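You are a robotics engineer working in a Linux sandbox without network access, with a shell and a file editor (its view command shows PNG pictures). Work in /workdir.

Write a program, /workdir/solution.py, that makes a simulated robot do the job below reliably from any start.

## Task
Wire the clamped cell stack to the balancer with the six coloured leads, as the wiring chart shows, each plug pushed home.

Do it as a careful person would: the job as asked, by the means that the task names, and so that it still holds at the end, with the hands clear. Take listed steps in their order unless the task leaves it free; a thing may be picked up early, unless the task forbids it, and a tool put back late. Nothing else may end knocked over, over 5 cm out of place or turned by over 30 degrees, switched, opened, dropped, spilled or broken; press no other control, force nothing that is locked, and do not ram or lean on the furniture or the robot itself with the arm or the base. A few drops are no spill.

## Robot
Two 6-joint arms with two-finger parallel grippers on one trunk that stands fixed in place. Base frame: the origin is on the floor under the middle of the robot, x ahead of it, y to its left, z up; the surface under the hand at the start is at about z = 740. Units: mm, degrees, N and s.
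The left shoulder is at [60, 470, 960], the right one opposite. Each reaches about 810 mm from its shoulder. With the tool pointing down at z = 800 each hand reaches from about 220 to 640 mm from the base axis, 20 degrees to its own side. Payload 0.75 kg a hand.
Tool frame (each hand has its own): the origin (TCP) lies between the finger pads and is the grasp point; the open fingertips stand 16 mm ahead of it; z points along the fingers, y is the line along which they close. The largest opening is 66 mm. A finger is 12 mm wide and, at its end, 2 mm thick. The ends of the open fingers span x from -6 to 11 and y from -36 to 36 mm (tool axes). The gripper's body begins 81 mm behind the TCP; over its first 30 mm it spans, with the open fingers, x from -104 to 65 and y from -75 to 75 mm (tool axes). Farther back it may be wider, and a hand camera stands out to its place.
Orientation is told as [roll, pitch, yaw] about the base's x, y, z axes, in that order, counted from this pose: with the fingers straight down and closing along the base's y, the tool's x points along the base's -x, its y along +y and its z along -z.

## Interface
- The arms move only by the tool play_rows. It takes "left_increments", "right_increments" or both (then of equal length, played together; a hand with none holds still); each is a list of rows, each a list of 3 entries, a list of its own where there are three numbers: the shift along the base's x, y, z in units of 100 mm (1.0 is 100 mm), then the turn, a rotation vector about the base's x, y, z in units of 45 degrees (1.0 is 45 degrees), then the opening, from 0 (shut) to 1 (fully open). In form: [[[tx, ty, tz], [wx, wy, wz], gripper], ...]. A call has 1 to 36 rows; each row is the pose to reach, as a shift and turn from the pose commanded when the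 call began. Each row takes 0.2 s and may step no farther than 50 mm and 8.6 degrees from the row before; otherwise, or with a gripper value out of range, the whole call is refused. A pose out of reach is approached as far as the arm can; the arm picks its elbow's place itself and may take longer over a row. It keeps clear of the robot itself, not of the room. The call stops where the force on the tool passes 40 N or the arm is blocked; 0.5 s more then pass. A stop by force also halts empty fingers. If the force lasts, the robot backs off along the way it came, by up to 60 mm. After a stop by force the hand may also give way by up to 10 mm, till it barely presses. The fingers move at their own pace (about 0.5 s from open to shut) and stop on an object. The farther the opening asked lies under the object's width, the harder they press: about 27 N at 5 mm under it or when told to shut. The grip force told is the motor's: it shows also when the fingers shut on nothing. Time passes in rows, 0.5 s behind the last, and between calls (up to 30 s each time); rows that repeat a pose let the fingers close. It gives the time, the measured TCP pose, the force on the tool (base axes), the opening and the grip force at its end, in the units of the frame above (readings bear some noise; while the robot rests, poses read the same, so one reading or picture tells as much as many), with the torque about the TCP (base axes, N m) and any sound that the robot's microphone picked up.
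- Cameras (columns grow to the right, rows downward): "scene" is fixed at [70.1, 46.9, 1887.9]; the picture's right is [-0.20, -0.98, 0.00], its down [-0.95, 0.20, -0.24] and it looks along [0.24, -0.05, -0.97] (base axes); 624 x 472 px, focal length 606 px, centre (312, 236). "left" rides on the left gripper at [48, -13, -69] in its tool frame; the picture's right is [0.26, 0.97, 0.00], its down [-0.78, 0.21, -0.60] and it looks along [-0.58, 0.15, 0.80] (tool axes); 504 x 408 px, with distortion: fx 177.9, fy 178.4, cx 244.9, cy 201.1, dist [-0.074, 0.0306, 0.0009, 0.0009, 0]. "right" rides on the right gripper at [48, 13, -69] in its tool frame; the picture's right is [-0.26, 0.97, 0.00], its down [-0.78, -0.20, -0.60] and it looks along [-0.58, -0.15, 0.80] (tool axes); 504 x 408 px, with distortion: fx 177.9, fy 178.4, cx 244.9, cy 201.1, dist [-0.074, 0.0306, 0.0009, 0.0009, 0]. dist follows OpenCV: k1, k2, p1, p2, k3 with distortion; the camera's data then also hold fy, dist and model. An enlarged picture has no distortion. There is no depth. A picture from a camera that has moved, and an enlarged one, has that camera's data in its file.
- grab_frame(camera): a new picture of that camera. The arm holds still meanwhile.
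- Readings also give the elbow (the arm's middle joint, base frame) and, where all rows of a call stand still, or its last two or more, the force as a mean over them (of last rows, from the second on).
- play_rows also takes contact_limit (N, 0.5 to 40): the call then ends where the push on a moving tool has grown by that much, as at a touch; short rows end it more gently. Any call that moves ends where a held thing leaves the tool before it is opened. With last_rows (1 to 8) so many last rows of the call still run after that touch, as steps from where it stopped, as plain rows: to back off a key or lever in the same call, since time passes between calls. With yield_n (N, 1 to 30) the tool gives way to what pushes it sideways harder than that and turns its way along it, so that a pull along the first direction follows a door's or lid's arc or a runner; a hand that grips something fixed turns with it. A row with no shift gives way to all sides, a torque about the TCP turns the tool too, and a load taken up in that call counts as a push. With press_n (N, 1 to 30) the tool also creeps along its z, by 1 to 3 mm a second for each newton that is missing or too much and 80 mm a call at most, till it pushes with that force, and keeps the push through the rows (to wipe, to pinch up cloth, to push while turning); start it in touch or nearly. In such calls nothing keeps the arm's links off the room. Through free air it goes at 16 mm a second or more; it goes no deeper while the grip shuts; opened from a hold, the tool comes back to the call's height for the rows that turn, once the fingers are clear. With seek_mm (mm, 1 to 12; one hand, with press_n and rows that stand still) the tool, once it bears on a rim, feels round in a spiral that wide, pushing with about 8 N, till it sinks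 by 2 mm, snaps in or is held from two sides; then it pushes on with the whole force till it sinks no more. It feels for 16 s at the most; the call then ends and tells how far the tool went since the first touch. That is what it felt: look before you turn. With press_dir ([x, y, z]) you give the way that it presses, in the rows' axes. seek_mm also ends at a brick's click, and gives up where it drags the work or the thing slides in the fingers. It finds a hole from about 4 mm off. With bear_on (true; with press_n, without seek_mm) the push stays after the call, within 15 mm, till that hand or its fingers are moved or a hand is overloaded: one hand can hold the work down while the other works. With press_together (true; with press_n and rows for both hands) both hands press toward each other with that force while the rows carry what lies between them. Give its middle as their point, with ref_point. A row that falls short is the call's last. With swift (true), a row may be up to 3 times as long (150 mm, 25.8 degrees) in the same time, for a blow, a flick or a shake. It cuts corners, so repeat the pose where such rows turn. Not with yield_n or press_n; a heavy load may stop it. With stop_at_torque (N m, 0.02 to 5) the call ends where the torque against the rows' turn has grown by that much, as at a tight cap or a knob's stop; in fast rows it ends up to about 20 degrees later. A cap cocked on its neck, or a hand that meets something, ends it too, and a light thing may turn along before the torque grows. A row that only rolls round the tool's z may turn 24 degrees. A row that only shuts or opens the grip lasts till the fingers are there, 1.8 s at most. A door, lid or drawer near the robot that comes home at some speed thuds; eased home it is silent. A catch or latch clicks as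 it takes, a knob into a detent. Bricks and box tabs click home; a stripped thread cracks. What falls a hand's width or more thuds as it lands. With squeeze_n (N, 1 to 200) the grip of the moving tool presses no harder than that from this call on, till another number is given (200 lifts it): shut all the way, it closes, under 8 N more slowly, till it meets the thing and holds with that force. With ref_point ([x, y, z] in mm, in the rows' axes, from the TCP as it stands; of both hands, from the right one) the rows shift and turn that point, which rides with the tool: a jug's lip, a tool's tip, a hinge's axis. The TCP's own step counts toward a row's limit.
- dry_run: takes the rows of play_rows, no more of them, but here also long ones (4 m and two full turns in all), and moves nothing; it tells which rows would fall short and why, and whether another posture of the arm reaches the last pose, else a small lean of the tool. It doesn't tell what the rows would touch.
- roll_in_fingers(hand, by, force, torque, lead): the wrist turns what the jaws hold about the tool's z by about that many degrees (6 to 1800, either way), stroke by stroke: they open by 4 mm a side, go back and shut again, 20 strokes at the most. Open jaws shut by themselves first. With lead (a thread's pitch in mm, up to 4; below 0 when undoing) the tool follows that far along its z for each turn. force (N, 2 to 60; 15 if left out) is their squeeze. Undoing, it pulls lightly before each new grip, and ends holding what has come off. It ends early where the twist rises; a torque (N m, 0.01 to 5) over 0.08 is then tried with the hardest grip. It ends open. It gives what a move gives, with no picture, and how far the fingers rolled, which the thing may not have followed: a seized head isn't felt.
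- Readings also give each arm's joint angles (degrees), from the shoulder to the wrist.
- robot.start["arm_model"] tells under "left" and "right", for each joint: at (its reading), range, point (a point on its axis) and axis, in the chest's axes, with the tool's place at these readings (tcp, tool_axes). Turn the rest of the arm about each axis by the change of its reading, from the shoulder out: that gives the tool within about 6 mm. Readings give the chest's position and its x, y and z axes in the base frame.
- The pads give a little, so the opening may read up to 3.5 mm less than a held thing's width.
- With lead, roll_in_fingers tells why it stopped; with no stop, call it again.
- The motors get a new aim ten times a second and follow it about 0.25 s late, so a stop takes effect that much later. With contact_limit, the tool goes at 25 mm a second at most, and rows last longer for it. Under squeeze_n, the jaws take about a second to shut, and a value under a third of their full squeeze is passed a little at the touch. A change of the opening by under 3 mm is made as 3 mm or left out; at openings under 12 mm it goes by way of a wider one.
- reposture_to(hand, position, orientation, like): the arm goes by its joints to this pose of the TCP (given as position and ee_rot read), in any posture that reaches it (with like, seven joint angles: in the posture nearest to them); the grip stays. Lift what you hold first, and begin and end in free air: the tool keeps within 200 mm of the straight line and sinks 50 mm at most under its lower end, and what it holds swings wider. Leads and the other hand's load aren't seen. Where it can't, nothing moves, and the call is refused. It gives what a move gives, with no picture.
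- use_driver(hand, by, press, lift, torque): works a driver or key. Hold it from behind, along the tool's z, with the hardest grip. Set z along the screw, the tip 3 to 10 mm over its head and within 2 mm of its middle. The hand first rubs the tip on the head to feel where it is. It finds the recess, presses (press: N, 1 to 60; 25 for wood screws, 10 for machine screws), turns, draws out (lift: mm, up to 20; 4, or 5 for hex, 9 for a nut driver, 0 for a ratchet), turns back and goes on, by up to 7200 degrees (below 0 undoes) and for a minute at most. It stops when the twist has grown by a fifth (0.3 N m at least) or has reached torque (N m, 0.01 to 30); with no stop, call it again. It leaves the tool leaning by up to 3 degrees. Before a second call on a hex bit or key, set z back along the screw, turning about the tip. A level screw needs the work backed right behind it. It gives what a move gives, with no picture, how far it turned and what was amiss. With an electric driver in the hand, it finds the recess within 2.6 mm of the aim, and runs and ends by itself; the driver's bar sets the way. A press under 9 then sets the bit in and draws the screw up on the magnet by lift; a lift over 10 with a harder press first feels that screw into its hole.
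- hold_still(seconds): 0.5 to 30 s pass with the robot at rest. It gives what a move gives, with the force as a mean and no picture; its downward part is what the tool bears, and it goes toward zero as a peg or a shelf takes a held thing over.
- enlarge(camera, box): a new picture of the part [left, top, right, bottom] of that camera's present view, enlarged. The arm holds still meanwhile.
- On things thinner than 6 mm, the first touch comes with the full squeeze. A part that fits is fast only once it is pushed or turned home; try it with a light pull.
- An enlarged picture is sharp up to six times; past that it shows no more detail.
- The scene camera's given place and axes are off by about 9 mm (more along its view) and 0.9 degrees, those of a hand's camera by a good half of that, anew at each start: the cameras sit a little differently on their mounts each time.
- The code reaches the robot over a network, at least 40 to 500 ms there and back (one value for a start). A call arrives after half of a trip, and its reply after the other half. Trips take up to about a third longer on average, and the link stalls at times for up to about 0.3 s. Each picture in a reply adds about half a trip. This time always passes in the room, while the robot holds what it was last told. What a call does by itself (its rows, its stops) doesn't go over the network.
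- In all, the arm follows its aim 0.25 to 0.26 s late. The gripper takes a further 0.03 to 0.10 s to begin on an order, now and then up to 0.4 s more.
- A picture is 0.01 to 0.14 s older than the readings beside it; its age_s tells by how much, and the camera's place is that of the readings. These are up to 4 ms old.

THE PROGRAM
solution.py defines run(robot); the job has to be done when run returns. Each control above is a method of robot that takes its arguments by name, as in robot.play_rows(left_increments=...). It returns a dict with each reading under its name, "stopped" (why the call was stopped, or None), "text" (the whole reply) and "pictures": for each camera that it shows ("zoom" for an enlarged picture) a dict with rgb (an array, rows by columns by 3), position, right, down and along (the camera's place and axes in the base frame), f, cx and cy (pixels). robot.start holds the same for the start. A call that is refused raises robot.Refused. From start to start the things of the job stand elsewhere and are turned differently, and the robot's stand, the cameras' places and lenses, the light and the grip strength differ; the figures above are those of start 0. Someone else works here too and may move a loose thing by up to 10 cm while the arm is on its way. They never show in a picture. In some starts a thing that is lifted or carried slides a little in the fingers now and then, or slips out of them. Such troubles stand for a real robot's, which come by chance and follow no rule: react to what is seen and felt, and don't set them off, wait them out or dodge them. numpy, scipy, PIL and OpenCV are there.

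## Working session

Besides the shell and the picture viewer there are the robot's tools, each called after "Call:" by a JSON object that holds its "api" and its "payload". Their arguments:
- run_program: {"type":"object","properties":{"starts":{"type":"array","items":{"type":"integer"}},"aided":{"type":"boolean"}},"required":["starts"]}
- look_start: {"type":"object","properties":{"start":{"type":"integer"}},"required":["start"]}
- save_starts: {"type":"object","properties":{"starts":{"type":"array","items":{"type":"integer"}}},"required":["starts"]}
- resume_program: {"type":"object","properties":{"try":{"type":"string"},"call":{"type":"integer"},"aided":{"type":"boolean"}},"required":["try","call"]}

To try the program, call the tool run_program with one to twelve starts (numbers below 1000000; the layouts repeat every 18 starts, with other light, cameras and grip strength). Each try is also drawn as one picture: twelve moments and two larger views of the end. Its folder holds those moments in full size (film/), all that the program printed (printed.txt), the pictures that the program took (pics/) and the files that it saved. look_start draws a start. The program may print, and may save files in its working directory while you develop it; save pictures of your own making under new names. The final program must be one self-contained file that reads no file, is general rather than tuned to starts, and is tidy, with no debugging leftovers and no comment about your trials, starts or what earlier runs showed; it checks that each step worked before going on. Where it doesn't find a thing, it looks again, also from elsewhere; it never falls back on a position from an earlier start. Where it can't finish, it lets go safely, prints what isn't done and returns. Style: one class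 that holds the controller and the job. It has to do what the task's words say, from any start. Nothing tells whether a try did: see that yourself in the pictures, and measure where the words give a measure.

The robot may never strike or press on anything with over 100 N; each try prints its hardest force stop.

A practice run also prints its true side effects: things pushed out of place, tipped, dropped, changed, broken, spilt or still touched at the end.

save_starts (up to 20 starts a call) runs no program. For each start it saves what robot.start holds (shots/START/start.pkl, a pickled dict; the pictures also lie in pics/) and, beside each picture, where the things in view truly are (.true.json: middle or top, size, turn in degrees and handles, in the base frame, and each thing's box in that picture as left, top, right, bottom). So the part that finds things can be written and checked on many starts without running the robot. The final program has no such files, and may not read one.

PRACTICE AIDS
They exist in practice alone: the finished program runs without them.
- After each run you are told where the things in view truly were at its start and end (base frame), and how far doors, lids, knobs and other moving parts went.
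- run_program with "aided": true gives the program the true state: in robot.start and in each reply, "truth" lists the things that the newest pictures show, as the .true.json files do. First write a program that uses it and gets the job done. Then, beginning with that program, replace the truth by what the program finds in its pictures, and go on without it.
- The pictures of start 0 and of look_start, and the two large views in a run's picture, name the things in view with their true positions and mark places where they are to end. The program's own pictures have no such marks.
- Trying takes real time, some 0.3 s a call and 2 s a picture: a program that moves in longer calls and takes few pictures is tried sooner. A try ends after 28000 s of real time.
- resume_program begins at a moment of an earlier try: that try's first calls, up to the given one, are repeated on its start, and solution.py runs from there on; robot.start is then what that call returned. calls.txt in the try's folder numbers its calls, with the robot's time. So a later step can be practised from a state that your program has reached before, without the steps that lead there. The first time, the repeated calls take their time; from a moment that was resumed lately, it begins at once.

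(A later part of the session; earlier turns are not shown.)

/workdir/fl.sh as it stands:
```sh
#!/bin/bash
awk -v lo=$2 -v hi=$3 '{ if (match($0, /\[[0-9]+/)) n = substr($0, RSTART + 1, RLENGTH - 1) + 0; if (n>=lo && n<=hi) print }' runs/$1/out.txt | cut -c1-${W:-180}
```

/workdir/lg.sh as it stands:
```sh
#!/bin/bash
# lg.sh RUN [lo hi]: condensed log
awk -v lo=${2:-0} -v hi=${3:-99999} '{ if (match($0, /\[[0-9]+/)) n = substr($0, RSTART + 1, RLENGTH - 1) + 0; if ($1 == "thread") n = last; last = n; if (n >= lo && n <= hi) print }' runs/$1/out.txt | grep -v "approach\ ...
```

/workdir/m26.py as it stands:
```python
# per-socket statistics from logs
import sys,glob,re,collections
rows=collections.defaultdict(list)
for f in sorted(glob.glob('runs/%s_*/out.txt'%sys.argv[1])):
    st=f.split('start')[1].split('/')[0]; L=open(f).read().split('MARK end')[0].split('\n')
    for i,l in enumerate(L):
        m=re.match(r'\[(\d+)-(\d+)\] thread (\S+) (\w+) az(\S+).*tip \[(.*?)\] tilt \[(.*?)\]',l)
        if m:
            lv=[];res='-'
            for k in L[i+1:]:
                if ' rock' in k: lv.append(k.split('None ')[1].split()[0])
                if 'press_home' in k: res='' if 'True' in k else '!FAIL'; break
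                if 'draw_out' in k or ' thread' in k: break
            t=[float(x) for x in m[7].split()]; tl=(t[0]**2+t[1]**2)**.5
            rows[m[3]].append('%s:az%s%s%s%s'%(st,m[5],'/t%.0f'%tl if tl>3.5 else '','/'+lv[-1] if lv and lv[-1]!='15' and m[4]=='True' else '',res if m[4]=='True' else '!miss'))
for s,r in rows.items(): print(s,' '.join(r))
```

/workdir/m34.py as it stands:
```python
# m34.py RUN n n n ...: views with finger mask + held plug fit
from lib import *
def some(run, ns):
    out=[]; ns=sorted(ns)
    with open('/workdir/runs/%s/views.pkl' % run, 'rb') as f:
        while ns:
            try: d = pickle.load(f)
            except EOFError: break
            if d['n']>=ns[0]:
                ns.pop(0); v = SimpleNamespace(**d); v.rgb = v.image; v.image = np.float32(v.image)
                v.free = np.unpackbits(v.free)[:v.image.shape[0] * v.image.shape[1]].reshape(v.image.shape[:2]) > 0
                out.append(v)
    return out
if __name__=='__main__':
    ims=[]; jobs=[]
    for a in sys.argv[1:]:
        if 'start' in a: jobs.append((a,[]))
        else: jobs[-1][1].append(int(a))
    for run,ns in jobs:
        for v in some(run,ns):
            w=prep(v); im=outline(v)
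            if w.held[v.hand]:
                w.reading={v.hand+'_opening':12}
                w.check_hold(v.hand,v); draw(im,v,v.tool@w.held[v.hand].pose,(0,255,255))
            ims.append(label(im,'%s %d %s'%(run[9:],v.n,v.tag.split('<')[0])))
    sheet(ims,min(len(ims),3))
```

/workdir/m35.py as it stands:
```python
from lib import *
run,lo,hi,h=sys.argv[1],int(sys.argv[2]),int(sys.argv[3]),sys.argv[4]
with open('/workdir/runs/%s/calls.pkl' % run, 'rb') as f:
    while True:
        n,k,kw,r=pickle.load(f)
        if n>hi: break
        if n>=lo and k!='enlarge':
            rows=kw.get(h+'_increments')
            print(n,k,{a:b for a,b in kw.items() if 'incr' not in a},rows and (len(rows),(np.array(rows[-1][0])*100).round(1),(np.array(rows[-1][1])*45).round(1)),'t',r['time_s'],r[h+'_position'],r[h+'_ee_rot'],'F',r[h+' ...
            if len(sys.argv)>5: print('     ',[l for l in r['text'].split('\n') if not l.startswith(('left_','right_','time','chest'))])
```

```bash
cd /workdir && for s in $(seq 125 136); do echo "== $s"; grep -h "DONE\|inspect\|STOP\|lay_down\|start_over\|change_over\|unplug\|thud\|pop" runs/041_start$s/out.txt | cut -c1-150; done
```

```text
== 125
[109-115] change_over['right'] -> None 
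DONE blue 207 t 363.8 ['B3', '4']
DONE red 298 t 534.3 ['B4', '5']
DONE black 387 t 695.5 ['B0', '1']
[439-445] change_over['left'] -> None 
DONE white 532 t 967.9 ['T', '6']
DONE yellow 627 t 1136.7 ['B1', '2']
[668-674] change_over['left'] -> None 
DONE green 751 t 1368.2 ['B2', '3']
[751-761] inspect['left'] -> * {'B3': -0.2, 'B4': -0.1, 'B0': 0.0, 'T': -0.2, 'B1': -0.2, 'B2': -0.1}
[762-772] inspect['right'] -> * {'4': -0.2, '5': -0.5, '1': -0.2, '6': -0.9, '2': -0.5, '3': -0.6}
== 126
   [110] STOP stopped in row 5 (left hand): the force on the tool passed its limit at 40 N (the readings are from after the 
   [114] STOP stopped in row 7 (left hand): the force on the tool passed its limit at 40 N (the readings are from after the 
[109-117] change_over['right'] -> None 
[162-177] lay_down['left'] -> None 
DONE blue 218 t 447.4 []
[257-263] change_over['left'] -> None 
DONE red 355 t 730.6 ['B4', '5']
DONE black 444 t 915.8 ['B0', '1']
DONE white 545 t 1118.3 ['T', '6']
DONE yellow 634 t 1301.4 ['B1', '2']
[709-756] unplug['left', 'B2'] -> True 
[757-757] change_over['left'] -> None 
[831-837] change_over['left'] -> None 
DONE green 922 t 1829.2 ['B2', '3']
[922-932] inspect['left'] -> * {'B4': 0.1, 'B0': -0.1, 'T': -0.1, 'B1': -0.4, 'B2': -0.2}
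[933-943] inspect['right'] -> * {'5': -0.6, '1': -0.5, '6': -1.2, '2': -0.3, '3': -0.6}
DONE blue 985 t 1957.0 []
[985-995] inspect['left'] -> * {'B4': 0.1, 'B0': 0.0, 'T': -0.1, 'B1': -0.3, 'B2': -0.2}
[996-1006] inspect['right'] -> * {'5': -0.5, '1': -0.5, '6': -1.2, '2': -1.0, '3': -0.6}
[1007-1017] inspect['left'] -> * {'B4': 0.1, 'B0': 0.0, 'T': -0.1, 'B1': -0.3, 'B2': -0.2}
[1018-1028] inspect['right'] -> * {'5': -0.6, '1': -0.4, '6': -1.3, '2': -1.0, '3': -0.8}
[1029-1039] inspect['left'] -> * {'B4': 0.1, 'B0': -0.0, 'T': -0.0, 'B1': -0.3, 'B2': -0.1}
[1040-1050] inspect['right'] -> * {'5': -0.6, '1': -0.5, '6': -1.3, '2': -0.3, '3': -0.9}
[1051-1061] inspect['left'] -> * {'B4': 0.1, 'B0': -0.1, 'T': -0.1, 'B1': -0.4, 'B2': -0.1}
[1062-1072] inspect['right'] -> * {'5': -0.5, '1': -0.4, '6': -1.3, '2': -1.0, '3': -0.6}
[1073-1083] inspect['left'] -> * {'B4': 0.1, 'B0': 0.1, 'T': -0.1, 'B1': -0.3, 'B2': -0.1}
[1084-1094] inspect['right'] -> * {'5': -0.6, '1': -0.5, '6': -1.4, '2': -0.8, '3': -0.6}
== 127
[109-114] change_over['right'] -> None 
   [140] STOP stopped in row 4 (left hand): the arm was blocked; the commanded pose is now the measured one
   [150] STOP stopped in row 4 (left hand): the arm was blocked; the commanded pose is now the measured one
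   [187] STOP stopped in row 1 (left hand): the arm was blocked; the commanded pose is now the measured one
[191-198] change_over['left'] -> None 
[244-257] lay_down['right'] -> None 
DONE blue 363 t 635.1 ['B3', '4']
DONE red 456 t 798.4 ['B4', '5']
[493-499] change_over['left'] -> None 
   [573] heard: pop
   [576] STOP stopped in row 9 (left hand): the force on the tool passed its limit at 40 N (the readings are from after the 
[580-620] unplug['left', 'B0'] -> True 
[621-621] change_over['left'] -> None 
DONE black 707 t 1274.5 ['B0', '1']
DONE white 802 t 1443.3 ['T', '6']
DONE yellow 890 t 1597.7 ['B1', '2']
DONE green 990 t 1771.8 ['B2', '3']
[990-1000] inspect['left'] -> * {'B3': 0.0, 'B4': -0.1, 'B0': -0.2, 'T': -0.0, 'B1': -0.2, 'B2': -0.2}
[1001-1011] inspect['right'] -> * {'4': 0.7, '5': -0.4, '1': -0.1, '6': None, '2': -1.7, '3': -0.4}
== 128
[106-111] change_over['right'] -> None 
   [137] STOP stopped in row 12 (right hand): the arm was blocked; the commanded pose is now the measured one
[136-143] change_over['left'] -> None 
DONE blue 236 t 480.3 ['B3', '4']
DONE red 349 t 713.0 ['B4', '5']
[388-394] change_over['left'] -> None 
DONE black 472 t 977.9 ['B0', '1']
DONE white 563 t 1172.3 ['T', '6']
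DONE yellow 664 t 1376.6 ['B1', '2']
[706-712] change_over['left'] -> None 
DONE green 794 t 1645.4 ['B2', '3']
[794-804] inspect['left'] -> * {'B3': 0.1, 'B4': 0.3, 'B0': 0.3, 'T': 0.2, 'B1': -0.0, 'B2': -0.1}
[805-815] inspect['right'] -> * {'4': 0.0, '5': -0.3, '1': -0.5, '6': -2.2, '2': -0.7, '3': -0.6}
== 129
DONE blue 159 t 308.6 ['B3', '4']
DONE red 255 t 505.8 ['B4', '5']
[297-303] change_over['left'] -> None 
DONE black 392 t 799.1 ['B0', '1']
DONE white 490 t 1000.3 ['T', '6']
DONE yellow 582 t 1192.9 ['B1', '2']
DONE green 674 t 1388.4 ['B2', '3']
[674-684] inspect['left'] -> * {'B3': -0.0, 'B4': 0.0, 'B0': 0.3, 'T': 0.1, 'B1': 0.2, 'B2': -0.2}
[685-695] inspect['right'] -> * {'4': -0.4, '5': -0.3, '1': 0.3, '6': None, '2': -1.1, '3': -0.3}
== 130
[114-120] change_over['right'] -> None 
DONE blue 197 t 332.2 ['B3', '4']
DONE red 290 t 493.1 ['B4', '5']
[328-334] change_over['left'] -> None 
DONE black 511 t 860.1 ['B0', '1']
DONE white 623 t 1042.0 ['T', '6']
[659-665] change_over['right'] -> None 
DONE yellow 743 t 1260.2 ['B1', '2']
DONE green 836 t 1418.4 ['B2', '3']
[836-846] inspect['left'] -> * {'B3': -0.2, 'B4': 0.1, 'B0': 0.1, 'T': 0.0, 'B1': -0.0, 'B2': -0.3}
[847-857] inspect['right'] -> * {'4': -0.0, '5': -0.2, '1': None, '6': None, '2': -1.0, '3': -0.6}
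== 131
DONE blue 167 t 321.1 ['B3', '4']
DONE red 263 t 512.7 ['B4', '5']
[298-304] change_over['left'] -> None 
DONE black 379 t 770.1 ['B0', '1']
DONE white 474 t 964.4 ['T', '6']
DONE yellow 563 t 1149.2 ['B1', '2']
DONE green 659 t 1340.4 ['B2', '3']
[659-669] inspect['left'] -> * {'B3': -0.0, 'B4': 0.1, 'B0': 0.3, 'T': 0.1, 'B1': -0.1, 'B2': -0.1}
[670-680] inspect['right'] -> * {'4': -0.2, '5': -0.5, '1': 0.3, '6': -1.8, '2': -1.9, '3': -0.8}
== 132
[127-133] change_over['right'] -> None 
DONE blue 217 t 416.8 ['B3', '4']
DONE red 314 t 602.6 ['B4', '5']
[356-362] change_over['left'] -> None 
DONE black 442 t 867.4 ['B0', '1']
[485-491] change_over['left'] -> None 
DONE white 587 t 1160.5 ['T', '6']
DONE yellow 679 t 1340.3 ['B1', '2']
DONE green 771 t 1519.3 ['B2', '3']
[771-781] inspect['left'] -> * {'B3': 0.0, 'B4': 0.2, 'B0': -0.2, 'T': 0.2, 'B1': -0.3, 'B2': -0.4}
[782-793] inspect['right'] -> * {'4': 0.0, '5': -0.5, '1': None, '6': 6.6, '2': -1.4, '3': -0.4}
[812-822] inspect['left'] -> * {'B3': -0.0, 'B4': 0.1, 'B0': 0.3, 'T': 0.2, 'B1': -0.3, 'B2': -0.2}
[823-834] inspect['right'] -> * {'4': -0.3, '5': -0.6, '1': None, '6': -1.0, '2': -1.5, '3': -0.4}
== 133
DONE blue 175 t 297.4 ['B3', '4']
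   [190] STOP stopped in row 1 (right hand): the force on the tool passed its limit at 46 N (the readings are from after the
   [208] STOP stopped in row 1 (right hand): the force on the tool passed its limit at 45 N (the readings are from after the
DONE red 361 t 581.0 ['B4', '5']
[401-407] change_over['left'] -> None 
DONE black 488 t 831.3 ['B0', '1']
DONE white 593 t 1028.0 ['T', '6']
DONE yellow 691 t 1214.7 ['B1', '2']
DONE green 793 t 1391.2 ['B2', '3']
[793-803] inspect['left'] -> * {'B3': -0.2, 'B4': -0.1, 'B0': 0.0, 'T': 0.1, 'B1': -0.0, 'B2': -0.3}
[804-814] inspect['right'] -> * {'4': -0.3, '5': -0.4, '1': 0.2, '6': 5.4, '2': -1.1, '3': -0.3}
[835-845] inspect['left'] -> * {'B3': -0.2, 'B4': -0.1, 'B0': -0.2, 'T': 0.2, 'B1': 0.0, 'B2': -0.3}
[846-856] inspect['right'] -> * {'4': -0.0, '5': -0.4, '1': 0.9, '6': None, '2': -1.0, '3': -0.4}
== 134
DONE blue 172 t 301.0 ['B3', '4']
DONE red 304 t 547.1 ['B4', '5']
[344-350] change_over['left'] -> None 
DONE black 431 t 809.7 ['B0', '1']
DONE white 523 t 992.8 ['T', '6']
DONE yellow 622 t 1177.1 ['B1', '2']
DONE green 817 t 1532.5 ['B2', '3']
[817-827] inspect['left'] -> * {'B3': None, 'B4': 0.1, 'B0': 0.5, 'T': 0.3, 'B1': -0.1, 'B2': 0.9}
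[828-838] inspect['right'] -> * {'4': 0.2, '5': -0.2, '1': -0.8, '6': -1.7, '2': -1.2, '3': -0.2}
== 135
DONE blue 176 t 309.9 ['B3', '4']
DONE red 272 t 501.1 ['B4', '5']
DONE black 366 t 682.1 ['B0', '1']
[628-634] change_over['left'] -> None 
DONE white 721 t 1281.6 ['T', '6']
DONE yellow 839 t 1500.3 ['B1', '2']
DONE green 928 t 1677.7 ['B2', '3']
[928-938] inspect['left'] -> * {'B3': -0.1, 'B4': -0.3, 'B0': 0.4, 'T': 0.1, 'B1': -0.3, 'B2': -0.3}
[939-949] inspect['right'] -> * {'4': -0.1, '5': -0.1, '1': -0.0, '6': -0.4, '2': -0.7, '3': -0.6}
== 136
DONE blue 165 t 275.8 ['B3', '4']
DONE red 269 t 467.9 ['B4', '5']
[307-313] change_over['left'] -> None 
DONE black 391 t 705.9 ['B0', '1']
DONE white 488 t 884.1 ['T', '6']
DONE yellow 581 t 1050.8 ['B1', '2']
DONE green 668 t 1210.2 ['B2', '3']
[668-678] inspect['left'] -> * {'B3': -0.0, 'B4': -0.2, 'B0': -0.0, 'T': -0.2, 'B1': -0.1, 'B2': -0.2}
[679-689] inspect['right'] -> * {'4': -0.2, '5': -0.3, '1': 0.0, '6': None, '2': -1.1, '3': -0.4}
```

```bash
cd /workdir && ./fl.sh 041_start126 100 180 | cut -c1-200; ls runs/041_start126/; cat m25.py; python3 m35.py 041_start126 102 118 left | cut -c1-220
```

```text
[101-102] shut_on['left', 'blue'] -> True op 11.8 miss [ 1.5 -0.8  0.5]
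[102-103] check_hold['left'] -> True lean41.9 corner[-6.6 -0.2 -1.4] yaw0.3 roll-1.1 op11.8
[103-104] face_cable['left'] -> None 
[107-108] check_hold['left'] -> True lean41.7 corner[-6.  -0.3 -1.7] yaw-0.0 roll-0.7 op11.8
[108-109] check_hold['right'] -> True lean-2.3 corner[-7.3 -0.1 -3.9] yaw-1.0 roll-0.4 op11.8
   [110] STOP stopped in row 5 (left hand): the force on the tool passed its limit at 40 N (the readings are from after the 
[111-111] meeting_point['left'] -> * [-95. 113. 158.]
   [114] STOP stopped in row 7 (left hand): the force on the tool passed its limit at 40 N (the readings are from after the 
[109-117] change_over['right'] -> None 
[118-118] meeting_point['left'] -> * [-95.  13. 158.]
[117-119] offer['left'] -> None 
    [126] hanging110 None
    [133] hanging110 None
    [139] hanging110 None
[140-140] meeting_point['left'] -> * [-95. -37. 128.]
[139-141] offer['left'] -> None 
    [148] hanging110 None
    [155] hanging110 None
    [162] hanging110 None
[117-162] catch['right'] -> False 
[163-164] hoist['left'] -> True 
[170-176] back_out['left'] -> None z 271 tool_z [-0.43  0.37 -0.83]
[162-177] lay_down['left'] -> None 
[177-216] refind['blue'] -> False 
[177-216] fetch['blue'] -> False 
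calls.pkl
calls.txt
film
film.png
out.txt
ov_0111_stop.png
ov_0115_stop.png
ov_0218_blue.png
ov_0355_red.png
ov_0444_black.png
ov_0545_white.png
ov_0634_yellow.png
ov_0922_green.png
ov_0985_blue.png
ov_1096_end.png
pics
printed.txt
solution.py
views.pkl
# m25.py RUN items...: ov pictures (oN) and views (N)
from m34 import *
ims=[]; jobs=[]
for a in sys.argv[1:]:
    if 'start' in a: jobs.append((a,[]))
    else: jobs[-1][1].append(a)
for run,items in jobs:
    ns=sorted(int(a) for a in items if a[0]!='o'); V=dict(zip(ns,some(run,ns)))
    for a in items:
        if a[0]=='o':
            fs=sorted(glob.glob('runs/%s/ov_*'%run)); f=([f for f in fs if int(f.split('ov_')[1][:4])>=int(a[1:])]+fs[-1:])[0]
            ims.append(label(cv2.resize(cv2.imread(f)[...,::-1],(504,408),interpolation=cv2.INTER_AREA),run[9:]+' '+f.split('/')[-1]))
        elif int(a) in V:
            v=V[int(a)]; ims.append(label(v.rgb.copy(),'%s %d %s'%(run[9:],v.n,v.tag.split('<')[0])))
sheet(ims,min(len(ims),4 if len(ims)!=6 else 3),scale=.85)
102 play_rows {} (2, array([0., 0., 0.]), array([0., 0., 0.])) t 171.4 [270.3, -70.6, 1035.4] [-2.8, -53.9, -3.1] F [0.4, -1.0, 2.7] 11.8 
104 play_rows {} (11, array([-73.2,   9.9,  31.4]), array([ 1. , 24.2,  1.2])) t 174.8 [202.4, -57.3, 1064.6] [-2.1, -30.2, -1.3] F [-0.7, 18.7, -7.4] 11.8 
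105 play_rows {} (24, array([54.1, 70.3,  7.9]), array([  6.1,   7.2, -24.8])) t 180.4 [253.5, 8.0, 1067.5] [2.0, -20.4, -28.0] F [3.2, -13.2, 4.1] 11.8 
106 play_rows {} (24, array([52.9, 71.1,  8.4]), array([ -4.7,   0.2, -18.7])) t 186.0 [305.6, 78.0, 1077.1] [-3.1, -22.5, -45.2] F [5.3, -11.8, 3.5] 11.8 
107 play_rows {} (8, array([17.4, 23.8,  2.9]), array([-2.6, -2.2, -4.6])) t 188.4 [307.6, 89.1, 1064.4] [-3.2, -23.3, -52.8] F [7.7, -25.5, -3.4] 11.8 
110 play_rows {} (5, array([18.8, 19.1, 19.9]), array([-2.7, -4. ,  3.8])) t 191.4 [314.0, 94.4, 1063.9] [-1.1, -24.9, -53.7] F [0.0, -1.0, -2.3] 11.8 stopped in row 5 (left hand): the force on the tool passed its limit 
112 play_rows {} (24, array([ 10.6,  42.4, 184.1]), array([  7.9, -43.7, -14.7])) t 200.3 [330.8, 127.3, 1223.6] [46.1, -27.0, -92.8] F [2.5, -5.6, -9.7] 11.8 
113 play_rows {} (24, array([  6.3,  39.7, 184.9]), array([  7.6, -36.6,   5.4])) t 205.8 [346.3, 159.7, 1410.9] [84.1, -11.4, -103.2] F [1.7, 8.3, -31.3] 11.8 
114 play_rows {} (7, array([ 0.7, 12.3, 53.8]), array([ 0.4, -9.4,  5.7])) t 208.4 [348.7, 161.6, 1460.9] [92.7, -7.7, -100.1] F [0.0, 3.6, -10.5] 11.8 stopped in row 7 (left hand): the force on the tool passed its limit
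116 play_rows {} None t 210.2 [348.7, 161.7, 1461.1] [92.7, -7.9, -100.1] F [0.8, -2.4, 1.8] 11.8 
117 play_rows {} None t 212.0 [348.6, 161.8, 1461.2] [92.7, -7.9, -100.1] F [1.2, -1.8, 2.4] 11.8 
118 play_rows {} None t 217.3 [348.3, 161.7, 1461.4] [92.8, -7.9, -100.1] F [1.2, -2.5, 1.9] 11.8 
```

```bash
cd /workdir && python3 m25.py 041_start126 75 94 103 108 109 o111 o115 126 o218 o355 o922 o1096
```

```text
(no output)
```

View /workdir/tmp/a.png

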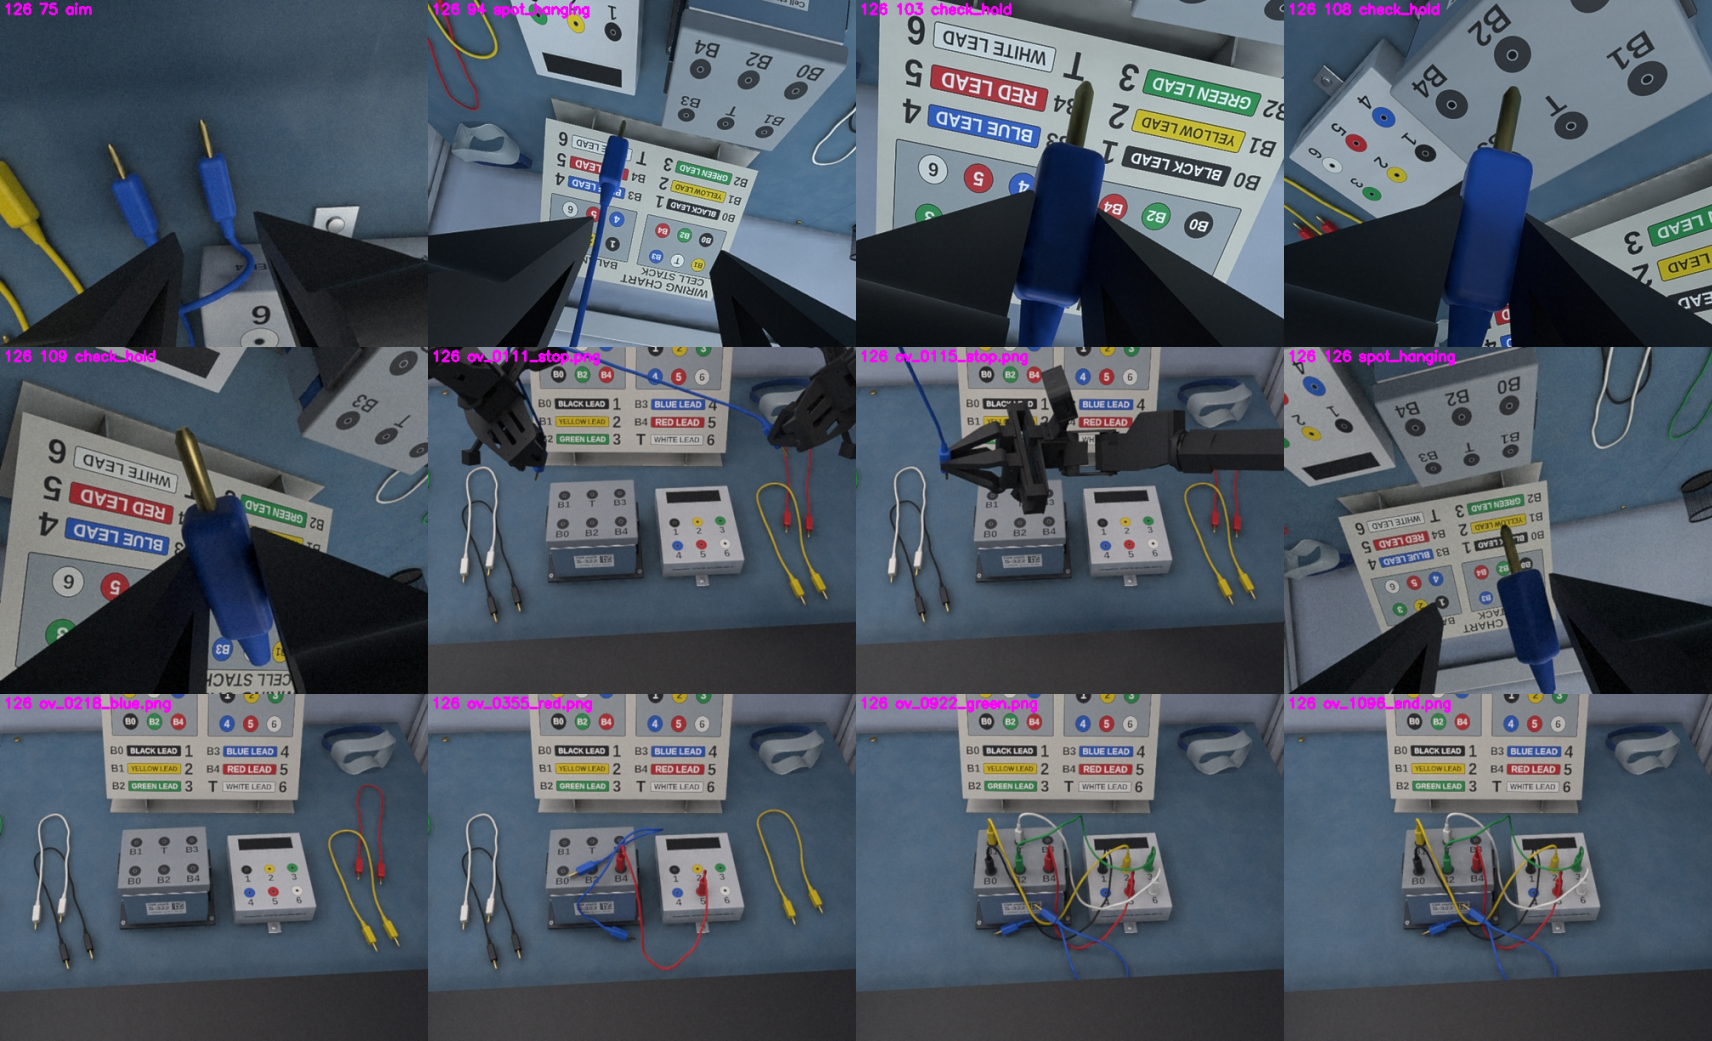

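```bash
cd /workdir && W=170 ./lg.sh 041_start127 72 270; W=170 ./lg.sh 041_start127 499 622
```

```text
[72-75] aim[] -> * c55 right op19 lean0 st-3 at [  14. -331. -117.] az-169 lit203
[80-81] shut_on['right', 'blue'] -> True op 12.0 miss [0.6 0.2 1.6]
[75-83] pick[] -> True 
[83-85] hoist['right'] -> True 
[72-85] fetch['blue'] -> True 
    [93] hanging110 [10. -2. -8.] tilt 10
    [95] hanging50 [ 2.  0. -0.] tilt 6
[101-102] shut_on['left', 'blue'] -> True op 12.0 miss [-0.9 -1.3  1.2]
[103-104] face_cable['left'] -> None 
[85-104] catch['left'] -> True 
[109-114] change_over['right'] -> None 
    [123] hanging110 [17. -1. -6.] tilt 21
    [125] hanging50 [-4. -0.  3.] tilt 21
[130-131] shut_on['right', 'blue'] -> True op 11.8 miss [ 0.1 -0.3  0.3]
[132-133] face_cable['right'] -> None 
[114-133] catch['right'] -> True 
   [140] STOP  4 (left hand): the arm was blocked; the commanded pose is now the measured one
[137-141] thread B3 False az165 q[ 60.  41.  61. -50.  42.  71.] tip [-25.5 -36.   59.9] tilt [ 1.4 -2.2] lean37.4 corner[-10.3  -0.4   0.
   [150] STOP  4 (left hand): the arm was blocked; the commanded pose is now the measured one
[151-152] sweep['left'] -> True 
[143-163] thread B3 False az165 q[ 61.  48.  64. -71.  50.  89.] tip [-0.6  3.2  6.4] tilt [11.3  6.3] lean38.9 corner[-10.3  -0.3   1.
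[179-180] sweep['left'] -> True 
   [187] STOP  1 (left hand): the arm was blocked; the commanded pose is now the measured one
[165-189] thread B3 False az105 q[ 41.  43.  72.  64.  27. -84.] tip [-2.3 -2.   6.6] tilt [-2.8 24.9] lean8.3 corner[-9.5 -0.3  1.7] y
[137-191] connect['left'] -> False 
[191-198] change_over['left'] -> None 
    [207] hanging110 None
    [214] hanging110 None
    [221] hanging110 None
    [230] hanging110 None
    [237] hanging110 None
    [244] hanging110 None
[198-244] catch['left'] -> False 
[245-246] hoist['right'] -> True 
[252-256] back_out['right'] -> None z 252 tool_z [ 0.01  0.   -1.  ]
[244-257] lay_down['right'] -> None 
[257-261] refind['blue'] -> True 
[261-264] aim[] -> * c11 right op28 lean44 st0 at [ -65. -528. -117.] az123 lit17
[264-274] pick[] -> True 
[257-276] fetch['blue'] -> True 
[72-362] wire['blue'] -> None 
DONE blue 363 t 635.1 ['B3', '4']
    [508] hanging110 [35. 19. 15.] tilt 21
    [515] hanging110 [30. 12. 17.] tilt 19
    [522] hanging110 [32. 10. 13.] tilt 18
    [524] hanging50 [  9. -13.  -1.] tilt 26
    [533] hanging110 [27. 23.  8.] tilt 23
    [535] hanging50 [-4. -1.  2.] tilt 23
[540-541] shut_on['left', 'black'] -> True op 12.0 miss [ 0.9 -0.5  1.6]
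[542-543] face_cable['left'] -> None 
[499-543] catch['left'] -> True 
[548-561] thread B0 True az-165 q[ 61.  38.  80. -58.  64. 106.] tip [  0.2   1.  -10.8] tilt [1.9 0.9] lean40.9 corner[-11.7  -0.2   0.
   [563] heard: snap
[562-563] rock['left'] -> None 15 z -16.8
[561-564] press_home['left'] -> None True z -16.7
[561-566] seat['left', 'B0'] -> True snap True gap None
   [573] heard: pop
[568-575] back_out['left'] -> None z 255 tool_z [ 0.14 -0.29 -0.95]
   [576] STOP  9 (left hand): FORCE at 40 N 
[577-579] back_out['left'] -> None z 290 tool_z [-0.  0. -1.]
[587-589] shut_on['left', 'black'] -> False op 22.1 miss [ 0.4 -1.4  0.3]
[590-592] back_out['left'] -> None z 296 tool_z [ 0.02 -0.05 -1.  ]
[601-603] shut_on['left', 'black'] -> False op 28.1 miss [ 0.1 -0.5  0.8]
[604-606] back_out['left'] -> None z 297 tool_z [ 0.01 -0.05 -1.  ]
[615-617] shut_on['left', 'black'] -> False op 22.1 miss [ 0.2 -1.   0.6]
[618-620] back_out['left'] -> None z 284 tool_z [-0.03  0.01 -1.  ]
[580-620] regrip['left', 'B0'] -> False 
[580-620] unplug['left', 'B0'] -> True 
[621-621] check_hold['left'] -> False empty
[548-621] connect['left'] -> False 
[621-621] change_over['left'] -> None 
[621-640] catch['left'] -> True 
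```

```bash
cd /workdir && W=170 ./lg.sh 041_start128 72 170; python3 m35.py 041_start128 130 143 right | cut -c1-220;  W=170 ./lg.sh 041_start133 175 260; python3 m35.py 041_start133 183 192 right | cut -c1-220
```

```text
[78-79] shut_on['right', 'blue'] -> True op 11.7 miss [0.  0.5 0.1]
[73-81] pick[] -> True 
[81-82] hoist['right'] -> True 
    [90] hanging110 [ 16.   4. -11.] tilt 3
    [92] hanging50 [-2. -2.  2.] tilt 3
[98-99] shut_on['left', 'blue'] -> True op 12.0 miss [-0.  -0.6  2.8]
[100-101] face_cable['left'] -> None 
[82-101] catch['left'] -> True 
[106-111] change_over['right'] -> None 
    [120] hanging110 [ 14. -10.  -5.] tilt 24
    [123] hanging50 [1. 1. 0.] tilt 24
[129-130] shut_on['right', 'blue'] -> True op 12.0 miss [-0.1  0.9  0.8]
[131-132] face_cable['right'] -> None 
[111-132] catch['right'] -> True 
   [137] STOP  12 (right hand): the arm was blocked; the commanded pose is now the measured one
[136-143] change_over['left'] -> None 
    [152] hanging110 None
    [159] hanging110 [ 0. 10. -8.] tilt 10
    [161] hanging50 [-0.  3. -1.] tilt 10
[167-168] shut_on['left', 'blue'] -> True op 11.7 miss [-0.1 -0.1  1.8]
[169-170] face_cable['left'] -> None 
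[143-170] catch['left'] -> True 
130 play_rows {} (2, array([0., 0., 0.]), array([0., 0., 0.])) t 247.8 [368.8, 21.1, 985.8] [-0.7, -65.1, 8.2] F [-1.9, -4.8, 0.7] 12.0 
132 play_rows {} (12, array([-84.3,  -4.8,  37.2]), array([-3.2, 42.7, -2.8])) t 251.7 [285.7, 18.2, 1012.1] [-0.5, -22.5, 3.8] F [-0.9, -3.7, -5.7] 12.0 
133 play_rows {} (24, array([  42.3, -163.4,   31.3]), array([ 5.6,  0.2, 15.7])) t 257.4 [330.0, -143.6, 1054.1] [6.9, -22.8, 16.5] F [4.2, 7.4, 2.7] 12.0 
134 play_rows {} (23, array([  43.1, -155.7,   31.1]), array([  8.7, -18.7,  -0.3])) t 262.8 [358.4, -275.0, 1074.0] [8.1, -40.7, 23.4] F [7.9, 27.8, -5.0] 12.0 
137 play_rows {} (12, array([ 12.8, -25.7,   1. ]), array([ 2.6, -1.6, -8. ])) t 267.1 [359.4, -279.0, 1063.4] [5.7, -41.0, 24.7] F [-2.0, 1.6, -4.4] 12.0 stopped in row 12 (right hand): the arm was blocked; the commande
139 play_rows {} (24, array([ 17.8,  31.3, 188.4]), array([-28.7, -40.8,  16.2])) t 275.9 [382.2, -249.2, 1245.7] [-59.5, -39.6, 87.8] F [-2.0, -4.0, -9.4] 12.0 
140 play_rows {} (24, array([ 15.7,  36. , 187.9]), array([-17.5, -35.9,  -9. ])) t 281.5 [412.5, -203.5, 1418.8] [-97.8, -14.2, 98.3] F [-2.1, -12.8, -26.8] 12.0 
141 play_rows {} (5, array([ 2.7,  7.3, 39.1]), array([-1.3, -7.6, -4.8])) t 283.3 [419.7, -193.0, 1456.8] [-105.2, -11.1, 95.6] F [-2.3, -14.1, -29.3] 12.0 
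142 play_rows {} None t 284.8 [408.1, -194.5, 1472.4] [-107.1, -15.1, 97.9] F [-0.3, -0.1, -4.9] 12.0 
143 play_rows {} None t 286.8 [407.4, -194.7, 1473.9] [-107.3, -15.2, 98.0] F [-0.6, -1.1, -5.5] 11.7 
[175-178] aim[] -> * c9 right op28 lean44 st0 at [-131. -419. -119.] az166 lit16
   [190] STOP  1 (right hand): FORCE at 46 N 
[189-192] shut_on['right', 'red'] -> False op 27.8 miss [ 0.7 -6.6 -1.8]
[178-193] pick[] -> False 
[193-196] aim[] -> * c9 right op28 lean44 st0 at [-121. -376. -118.] az166 lit18
   [208] STOP  1 (right hand): FORCE at 45 N 
[207-210] shut_on['right', 'red'] -> False op 27.8 miss [ 0.2 -6.5 -1.6]
[196-211] pick[] -> False 
[211-213] aim[] -> * c49 right op28 lean44 st0 at [-133. -426. -119.] az166 lit20
[224-225] shut_on['right', 'red'] -> True op 12.2 miss [ 0.5 -7.9 -1.3]
[213-227] pick[] -> True 
[227-229] hoist['right'] -> True 
[175-229] fetch['red'] -> True 
    [237] hanging110 [ 17.  26. -11.] tilt 1
    [239] hanging50 [-4. -0.  3.] tilt 2
[250-251] shut_on['left', 'red'] -> True op 12.0 miss [ 1.1 -0.   3.2]
    [256] hanging50 [6. 1. 1.] tilt 4
    [259] hanging50 [ 0.  0. -0.] tilt 5
[229-297] catch['left'] -> True 
[175-360] wire['red'] -> None 
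DONE red 361 t 581.0 ['B4', '5']
183 play_rows {} (1, array([-3.1,  1. , -3.3]), array([ 0., -0., -0.])) t 307.5 [266.3, -475.2, 758.4] [5.9, 45.3, -17.4] F [5.9, -2.6, 8.7] 28.1 
184 play_rows {} (1, array([-1. ,  0.5, -1.5]), array([ 0. , -0.1, -0.1])) t 308.3 [266.3, -475.2, 758.4] [5.9, 45.2, -17.4] F [9.6, -4.4, 13.6] 28.1 
185 play_rows {} (1, array([-1. ,  0.5, -1.5]), array([ 0. , -0.1, -0.1])) t 309.1 [266.3, -475.3, 758.4] [5.9, 45.2, -17.4] F [9.8, -4.9, 16.6] 28.2 
186 play_rows {} (1, array([-1. ,  0.6, -1.5]), array([ 0.1, -0.1, -0.1])) t 310.0 [266.3, -475.3, 758.4] [5.9, 45.2, -17.4] F [10.3, -5.2, 21.7] 28.2 
187 play_rows {} (1, array([-1. ,  0.6, -1.5]), array([ 0.1, -0.1, -0.1])) t 310.8 [266.3, -475.3, 758.4] [6.0, 45.1, -17.2] F [13.2, -5.7, 25.5] 28.3 
188 play_rows {} (1, array([-1. ,  0.6, -1.5]), array([ 0.1, -0.1, -0.1])) t 311.6 [266.3, -475.4, 758.4] [6.1, 45.1, -17.2] F [14.1, -6.3, 30.9] 28.3 
189 play_rows {} (1, array([-1. ,  0.7, -1.5]), array([ 0.1, -0.1, -0.1])) t 312.4 [266.2, -475.4, 758.4] [6.2, 45.0, -17.1] F [16.6, -7.4, 34.6] 28.3 
190 play_rows {} (2, array([0., 0., 0.]), array([0., 0., 0.])) t 313.3 [265.1, -479.5, 758.2] [6.2, 45.0, -17.3] F [2.8, 2.4, 1.2] 18.8 stopped in row 1 (right hand): the force on the tool passed its limit at 46 N (the r
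192 play_rows {} (2, array([0., 0., 0.]), array([0., 0., 0.])) t 314.8 [264.3, -480.9, 758.5] [6.0, 45.0, -17.1] F [-1.2, 0.9, 1.0] 27.8 
```

```bash
cd /workdir && python3 m25.py 041_start127 123 132 136 o140 o150 o187 207 041_start128 120 131 135 136 o137
```

```text
(no output)
```

View /workdir/tmp/a.png

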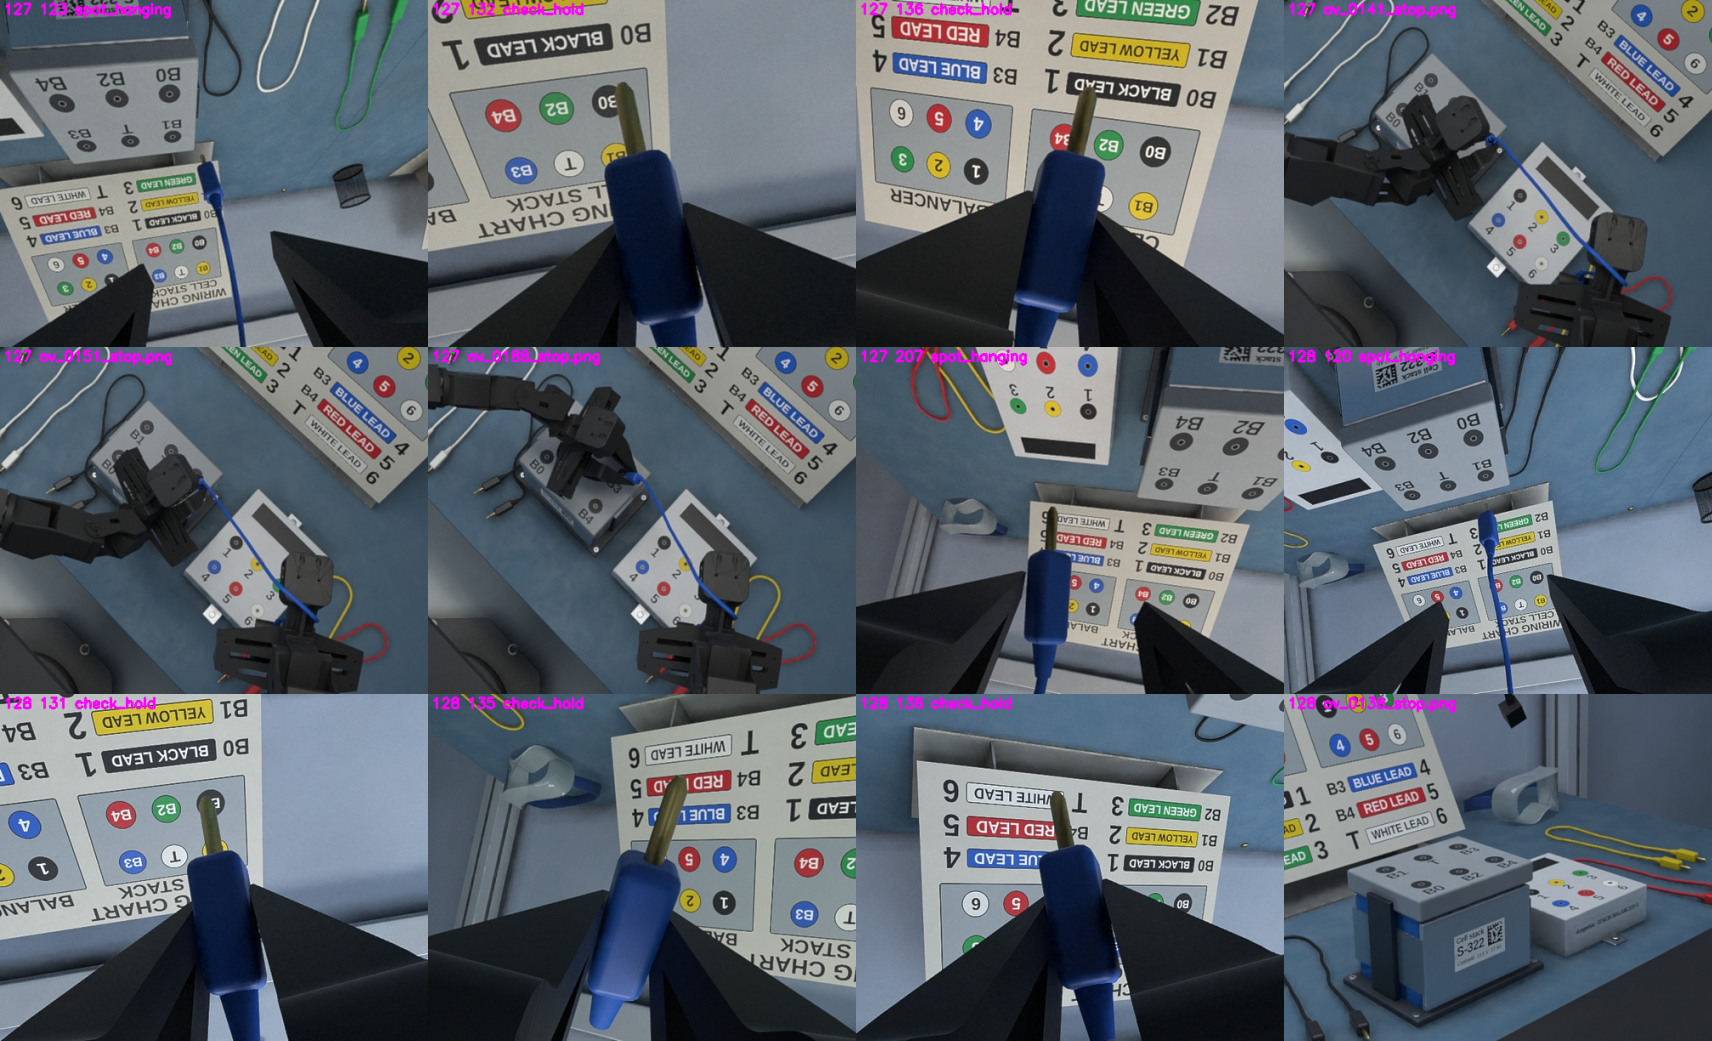

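```bash
cd /workdir && python3 m26.py 041; W=165 ./lg.sh 041_start135 400 640 | grep -v "rock\|back_out\|face_cable"
```

```text
B3 125:az135/18 127:az165!miss 127:az165/t13!miss 127:az105/t25!miss 127:az165 128:az105 129:az180 130:az180 131:az75 132:az135/18 133:az150/18 134:az90 135:az165/18 136:az135/18
4 125:az-45 127:az-60/t4 128:az-45 129:az-60 130:az-75 131:az-30 132:az-60 133:az-15/t6 134:az-45 135:az-45 136:az-60
B4 125:az90 126:az60 127:az90 128:az90 129:az-165 130:az75 131:az180 132:az90 133:az150 134:az180/18!FAIL 134:az75 135:az75 136:az120/18
5 125:az-30 126:az-15 127:az-60 128:az-30/t10!miss 128:az-45 129:az-45 130:az-60 131:az-30 132:az-60 133:az-15 134:az-45 135:az-45 136:az-45
B0 125:az-165 126:az30 127:az-165 127:az75 128:az-165 129:az45 130:az60 131:az30 132:az75 133:az60 134:az45 135:az45 136:az90
1 125:az-60 126:az-45/t5/18 127:az-75/t5 128:az-60 129:az-75/t6 130:az-75/18!FAIL 130:az-75 131:az-45 132:az-60 133:az-30 134:az-60 135:az-60 136:az-75
T 125:az75 126:az60 127:az75 128:az75 129:az60 130:az75 131:az60 132:az90 133:az75 134:az75 135:az75 136:az90
6 125:az-15 126:az0/t6 127:az-45 128:az-15 129:az-45 130:az-60/t5 131:az0/t5 132:az-45 133:az-30 134:az-30 135:az-30 136:az-45
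B1 125:az90 126:az60 127:az90 128:az75 129:az60 130:az75 131:az60 132:az90 133:az75 134:az75 135:az75 136:az105
2 125:az-60 126:az-45 127:az-75 128:az-60/t4 129:az-60 130:az-75 131:az-45 132:az-75 133:az-15 134:az-60 135:az-60 136:az-75
B2 125:az180 126:az-165/18!FAIL 126:az180 127:az180 128:az180 129:az-165 130:az-165 131:az180 132:az165/18 133:az165 134:az-165/18!FAIL 134:az-165/18!FAIL 134:az-165/21!FAIL 134:az165/18 135:az-165 136:az165/18
3 125:az-45 126:az-30 127:az-75 128:az-60 129:az-60 130:az-75 131:az-30 132:az-75 133:az-30 134:az-60 135:az-60 136:az-75
[400-401] shut_on['right', 'white'] -> True op 11.8 miss [-1.3 -0.8  0.1]
    [406] hanging50 [2. 4. 2.] tilt 2
    [408] hanging50 [-0.  2.  0.] tilt 3
    [411] hanging50 [-0.  0. -1.] tilt 4
[417-418] shut_on['right', 'white'] -> True op 12.2 miss [ 0.1 -0.4  0.6]
    [423] hanging50 [-3. -4.  1.] tilt 4
[432-433] shut_on['right', 'white'] -> True op 11.8 miss [0.3 0.8 2.6]
    [438] hanging50 [-1.  1.  1.] tilt 4
[443-444] shut_on['right', 'white'] -> True op 12.2 miss [ 0.  -1.1  0.4]
    [449] hanging50 [-1.  0.  1.] tilt 4
[454-455] shut_on['right', 'white'] -> True op 11.8 miss [-0.8 -0.4  0.2]
    [460] hanging50 [-2.  4.  0.] tilt 3
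[465-466] shut_on['right', 'white'] -> True op 12.0 miss [ 0.4 -0.4  0.6]
    [471] hanging50 [-0.  0.  0.] tilt 3
[481-482] shut_on['right', 'white'] -> True op 11.8 miss [ 0.4 -0.5  0.8]
    [487] hanging50 [3. 0. 1.] tilt 3
    [494] hanging110 [16. -6. -6.] tilt 4
    [497] hanging50 [-0. -1.  0.] tilt 4
[504-505] shut_on['right', 'white'] -> True op 12.0 miss [-0.   0.2 -0.2]
    [510] hanging50 [ 1. -2.  2.] tilt 4
[517-518] shut_on['right', 'white'] -> True op 12.0 miss [-0.8  0.2  1.5]
    [523] hanging50 [-1.  1.  1.] tilt 4
[529-530] shut_on['right', 'white'] -> True op 11.8 miss [0.2 0.2 1.1]
    [535] hanging50 [-1.  1.  1.] tilt 4
[542-543] shut_on['right', 'white'] -> True op 11.8 miss [-0.9  0.4 -0.2]
    [548] hanging50 [-2.  5.  0.] tilt 3
[554-555] shut_on['right', 'white'] -> True op 11.8 miss [-0.7 -0.   1.3]
    [560] hanging50 [3. 1. 1.] tilt 3
[565-566] shut_on['right', 'white'] -> True op 11.8 miss [-0.7 -1.3  0.3]
    [571] hanging50 [1. 0. 0.] tilt 3
[576-577] shut_on['right', 'white'] -> True op 11.8 miss [-1.  -1.1  0.6]
    [582] hanging50 [-3. -0. -0.] tilt 3
[587-588] shut_on['right', 'white'] -> True op 11.8 miss [-0.7 -0.4  0.3]
    [593] hanging50 [-1. -0.  0.] tilt 3
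[598-599] shut_on['right', 'white'] -> True op 11.8 miss [-1.4  0.   1. ]
    [604] hanging50 [ 4.  2. -0.] tilt 2
    [613] hanging110 [15. -9. -6.] tilt 4
    [615] hanging50 [ 2. -0. -1.] tilt 3
[620-621] shut_on['right', 'white'] -> True op 12.0 miss [-0.7  0.9  0.9]
[628-634] change_over['left'] -> None 
[634-655] catch['left'] -> True 
```

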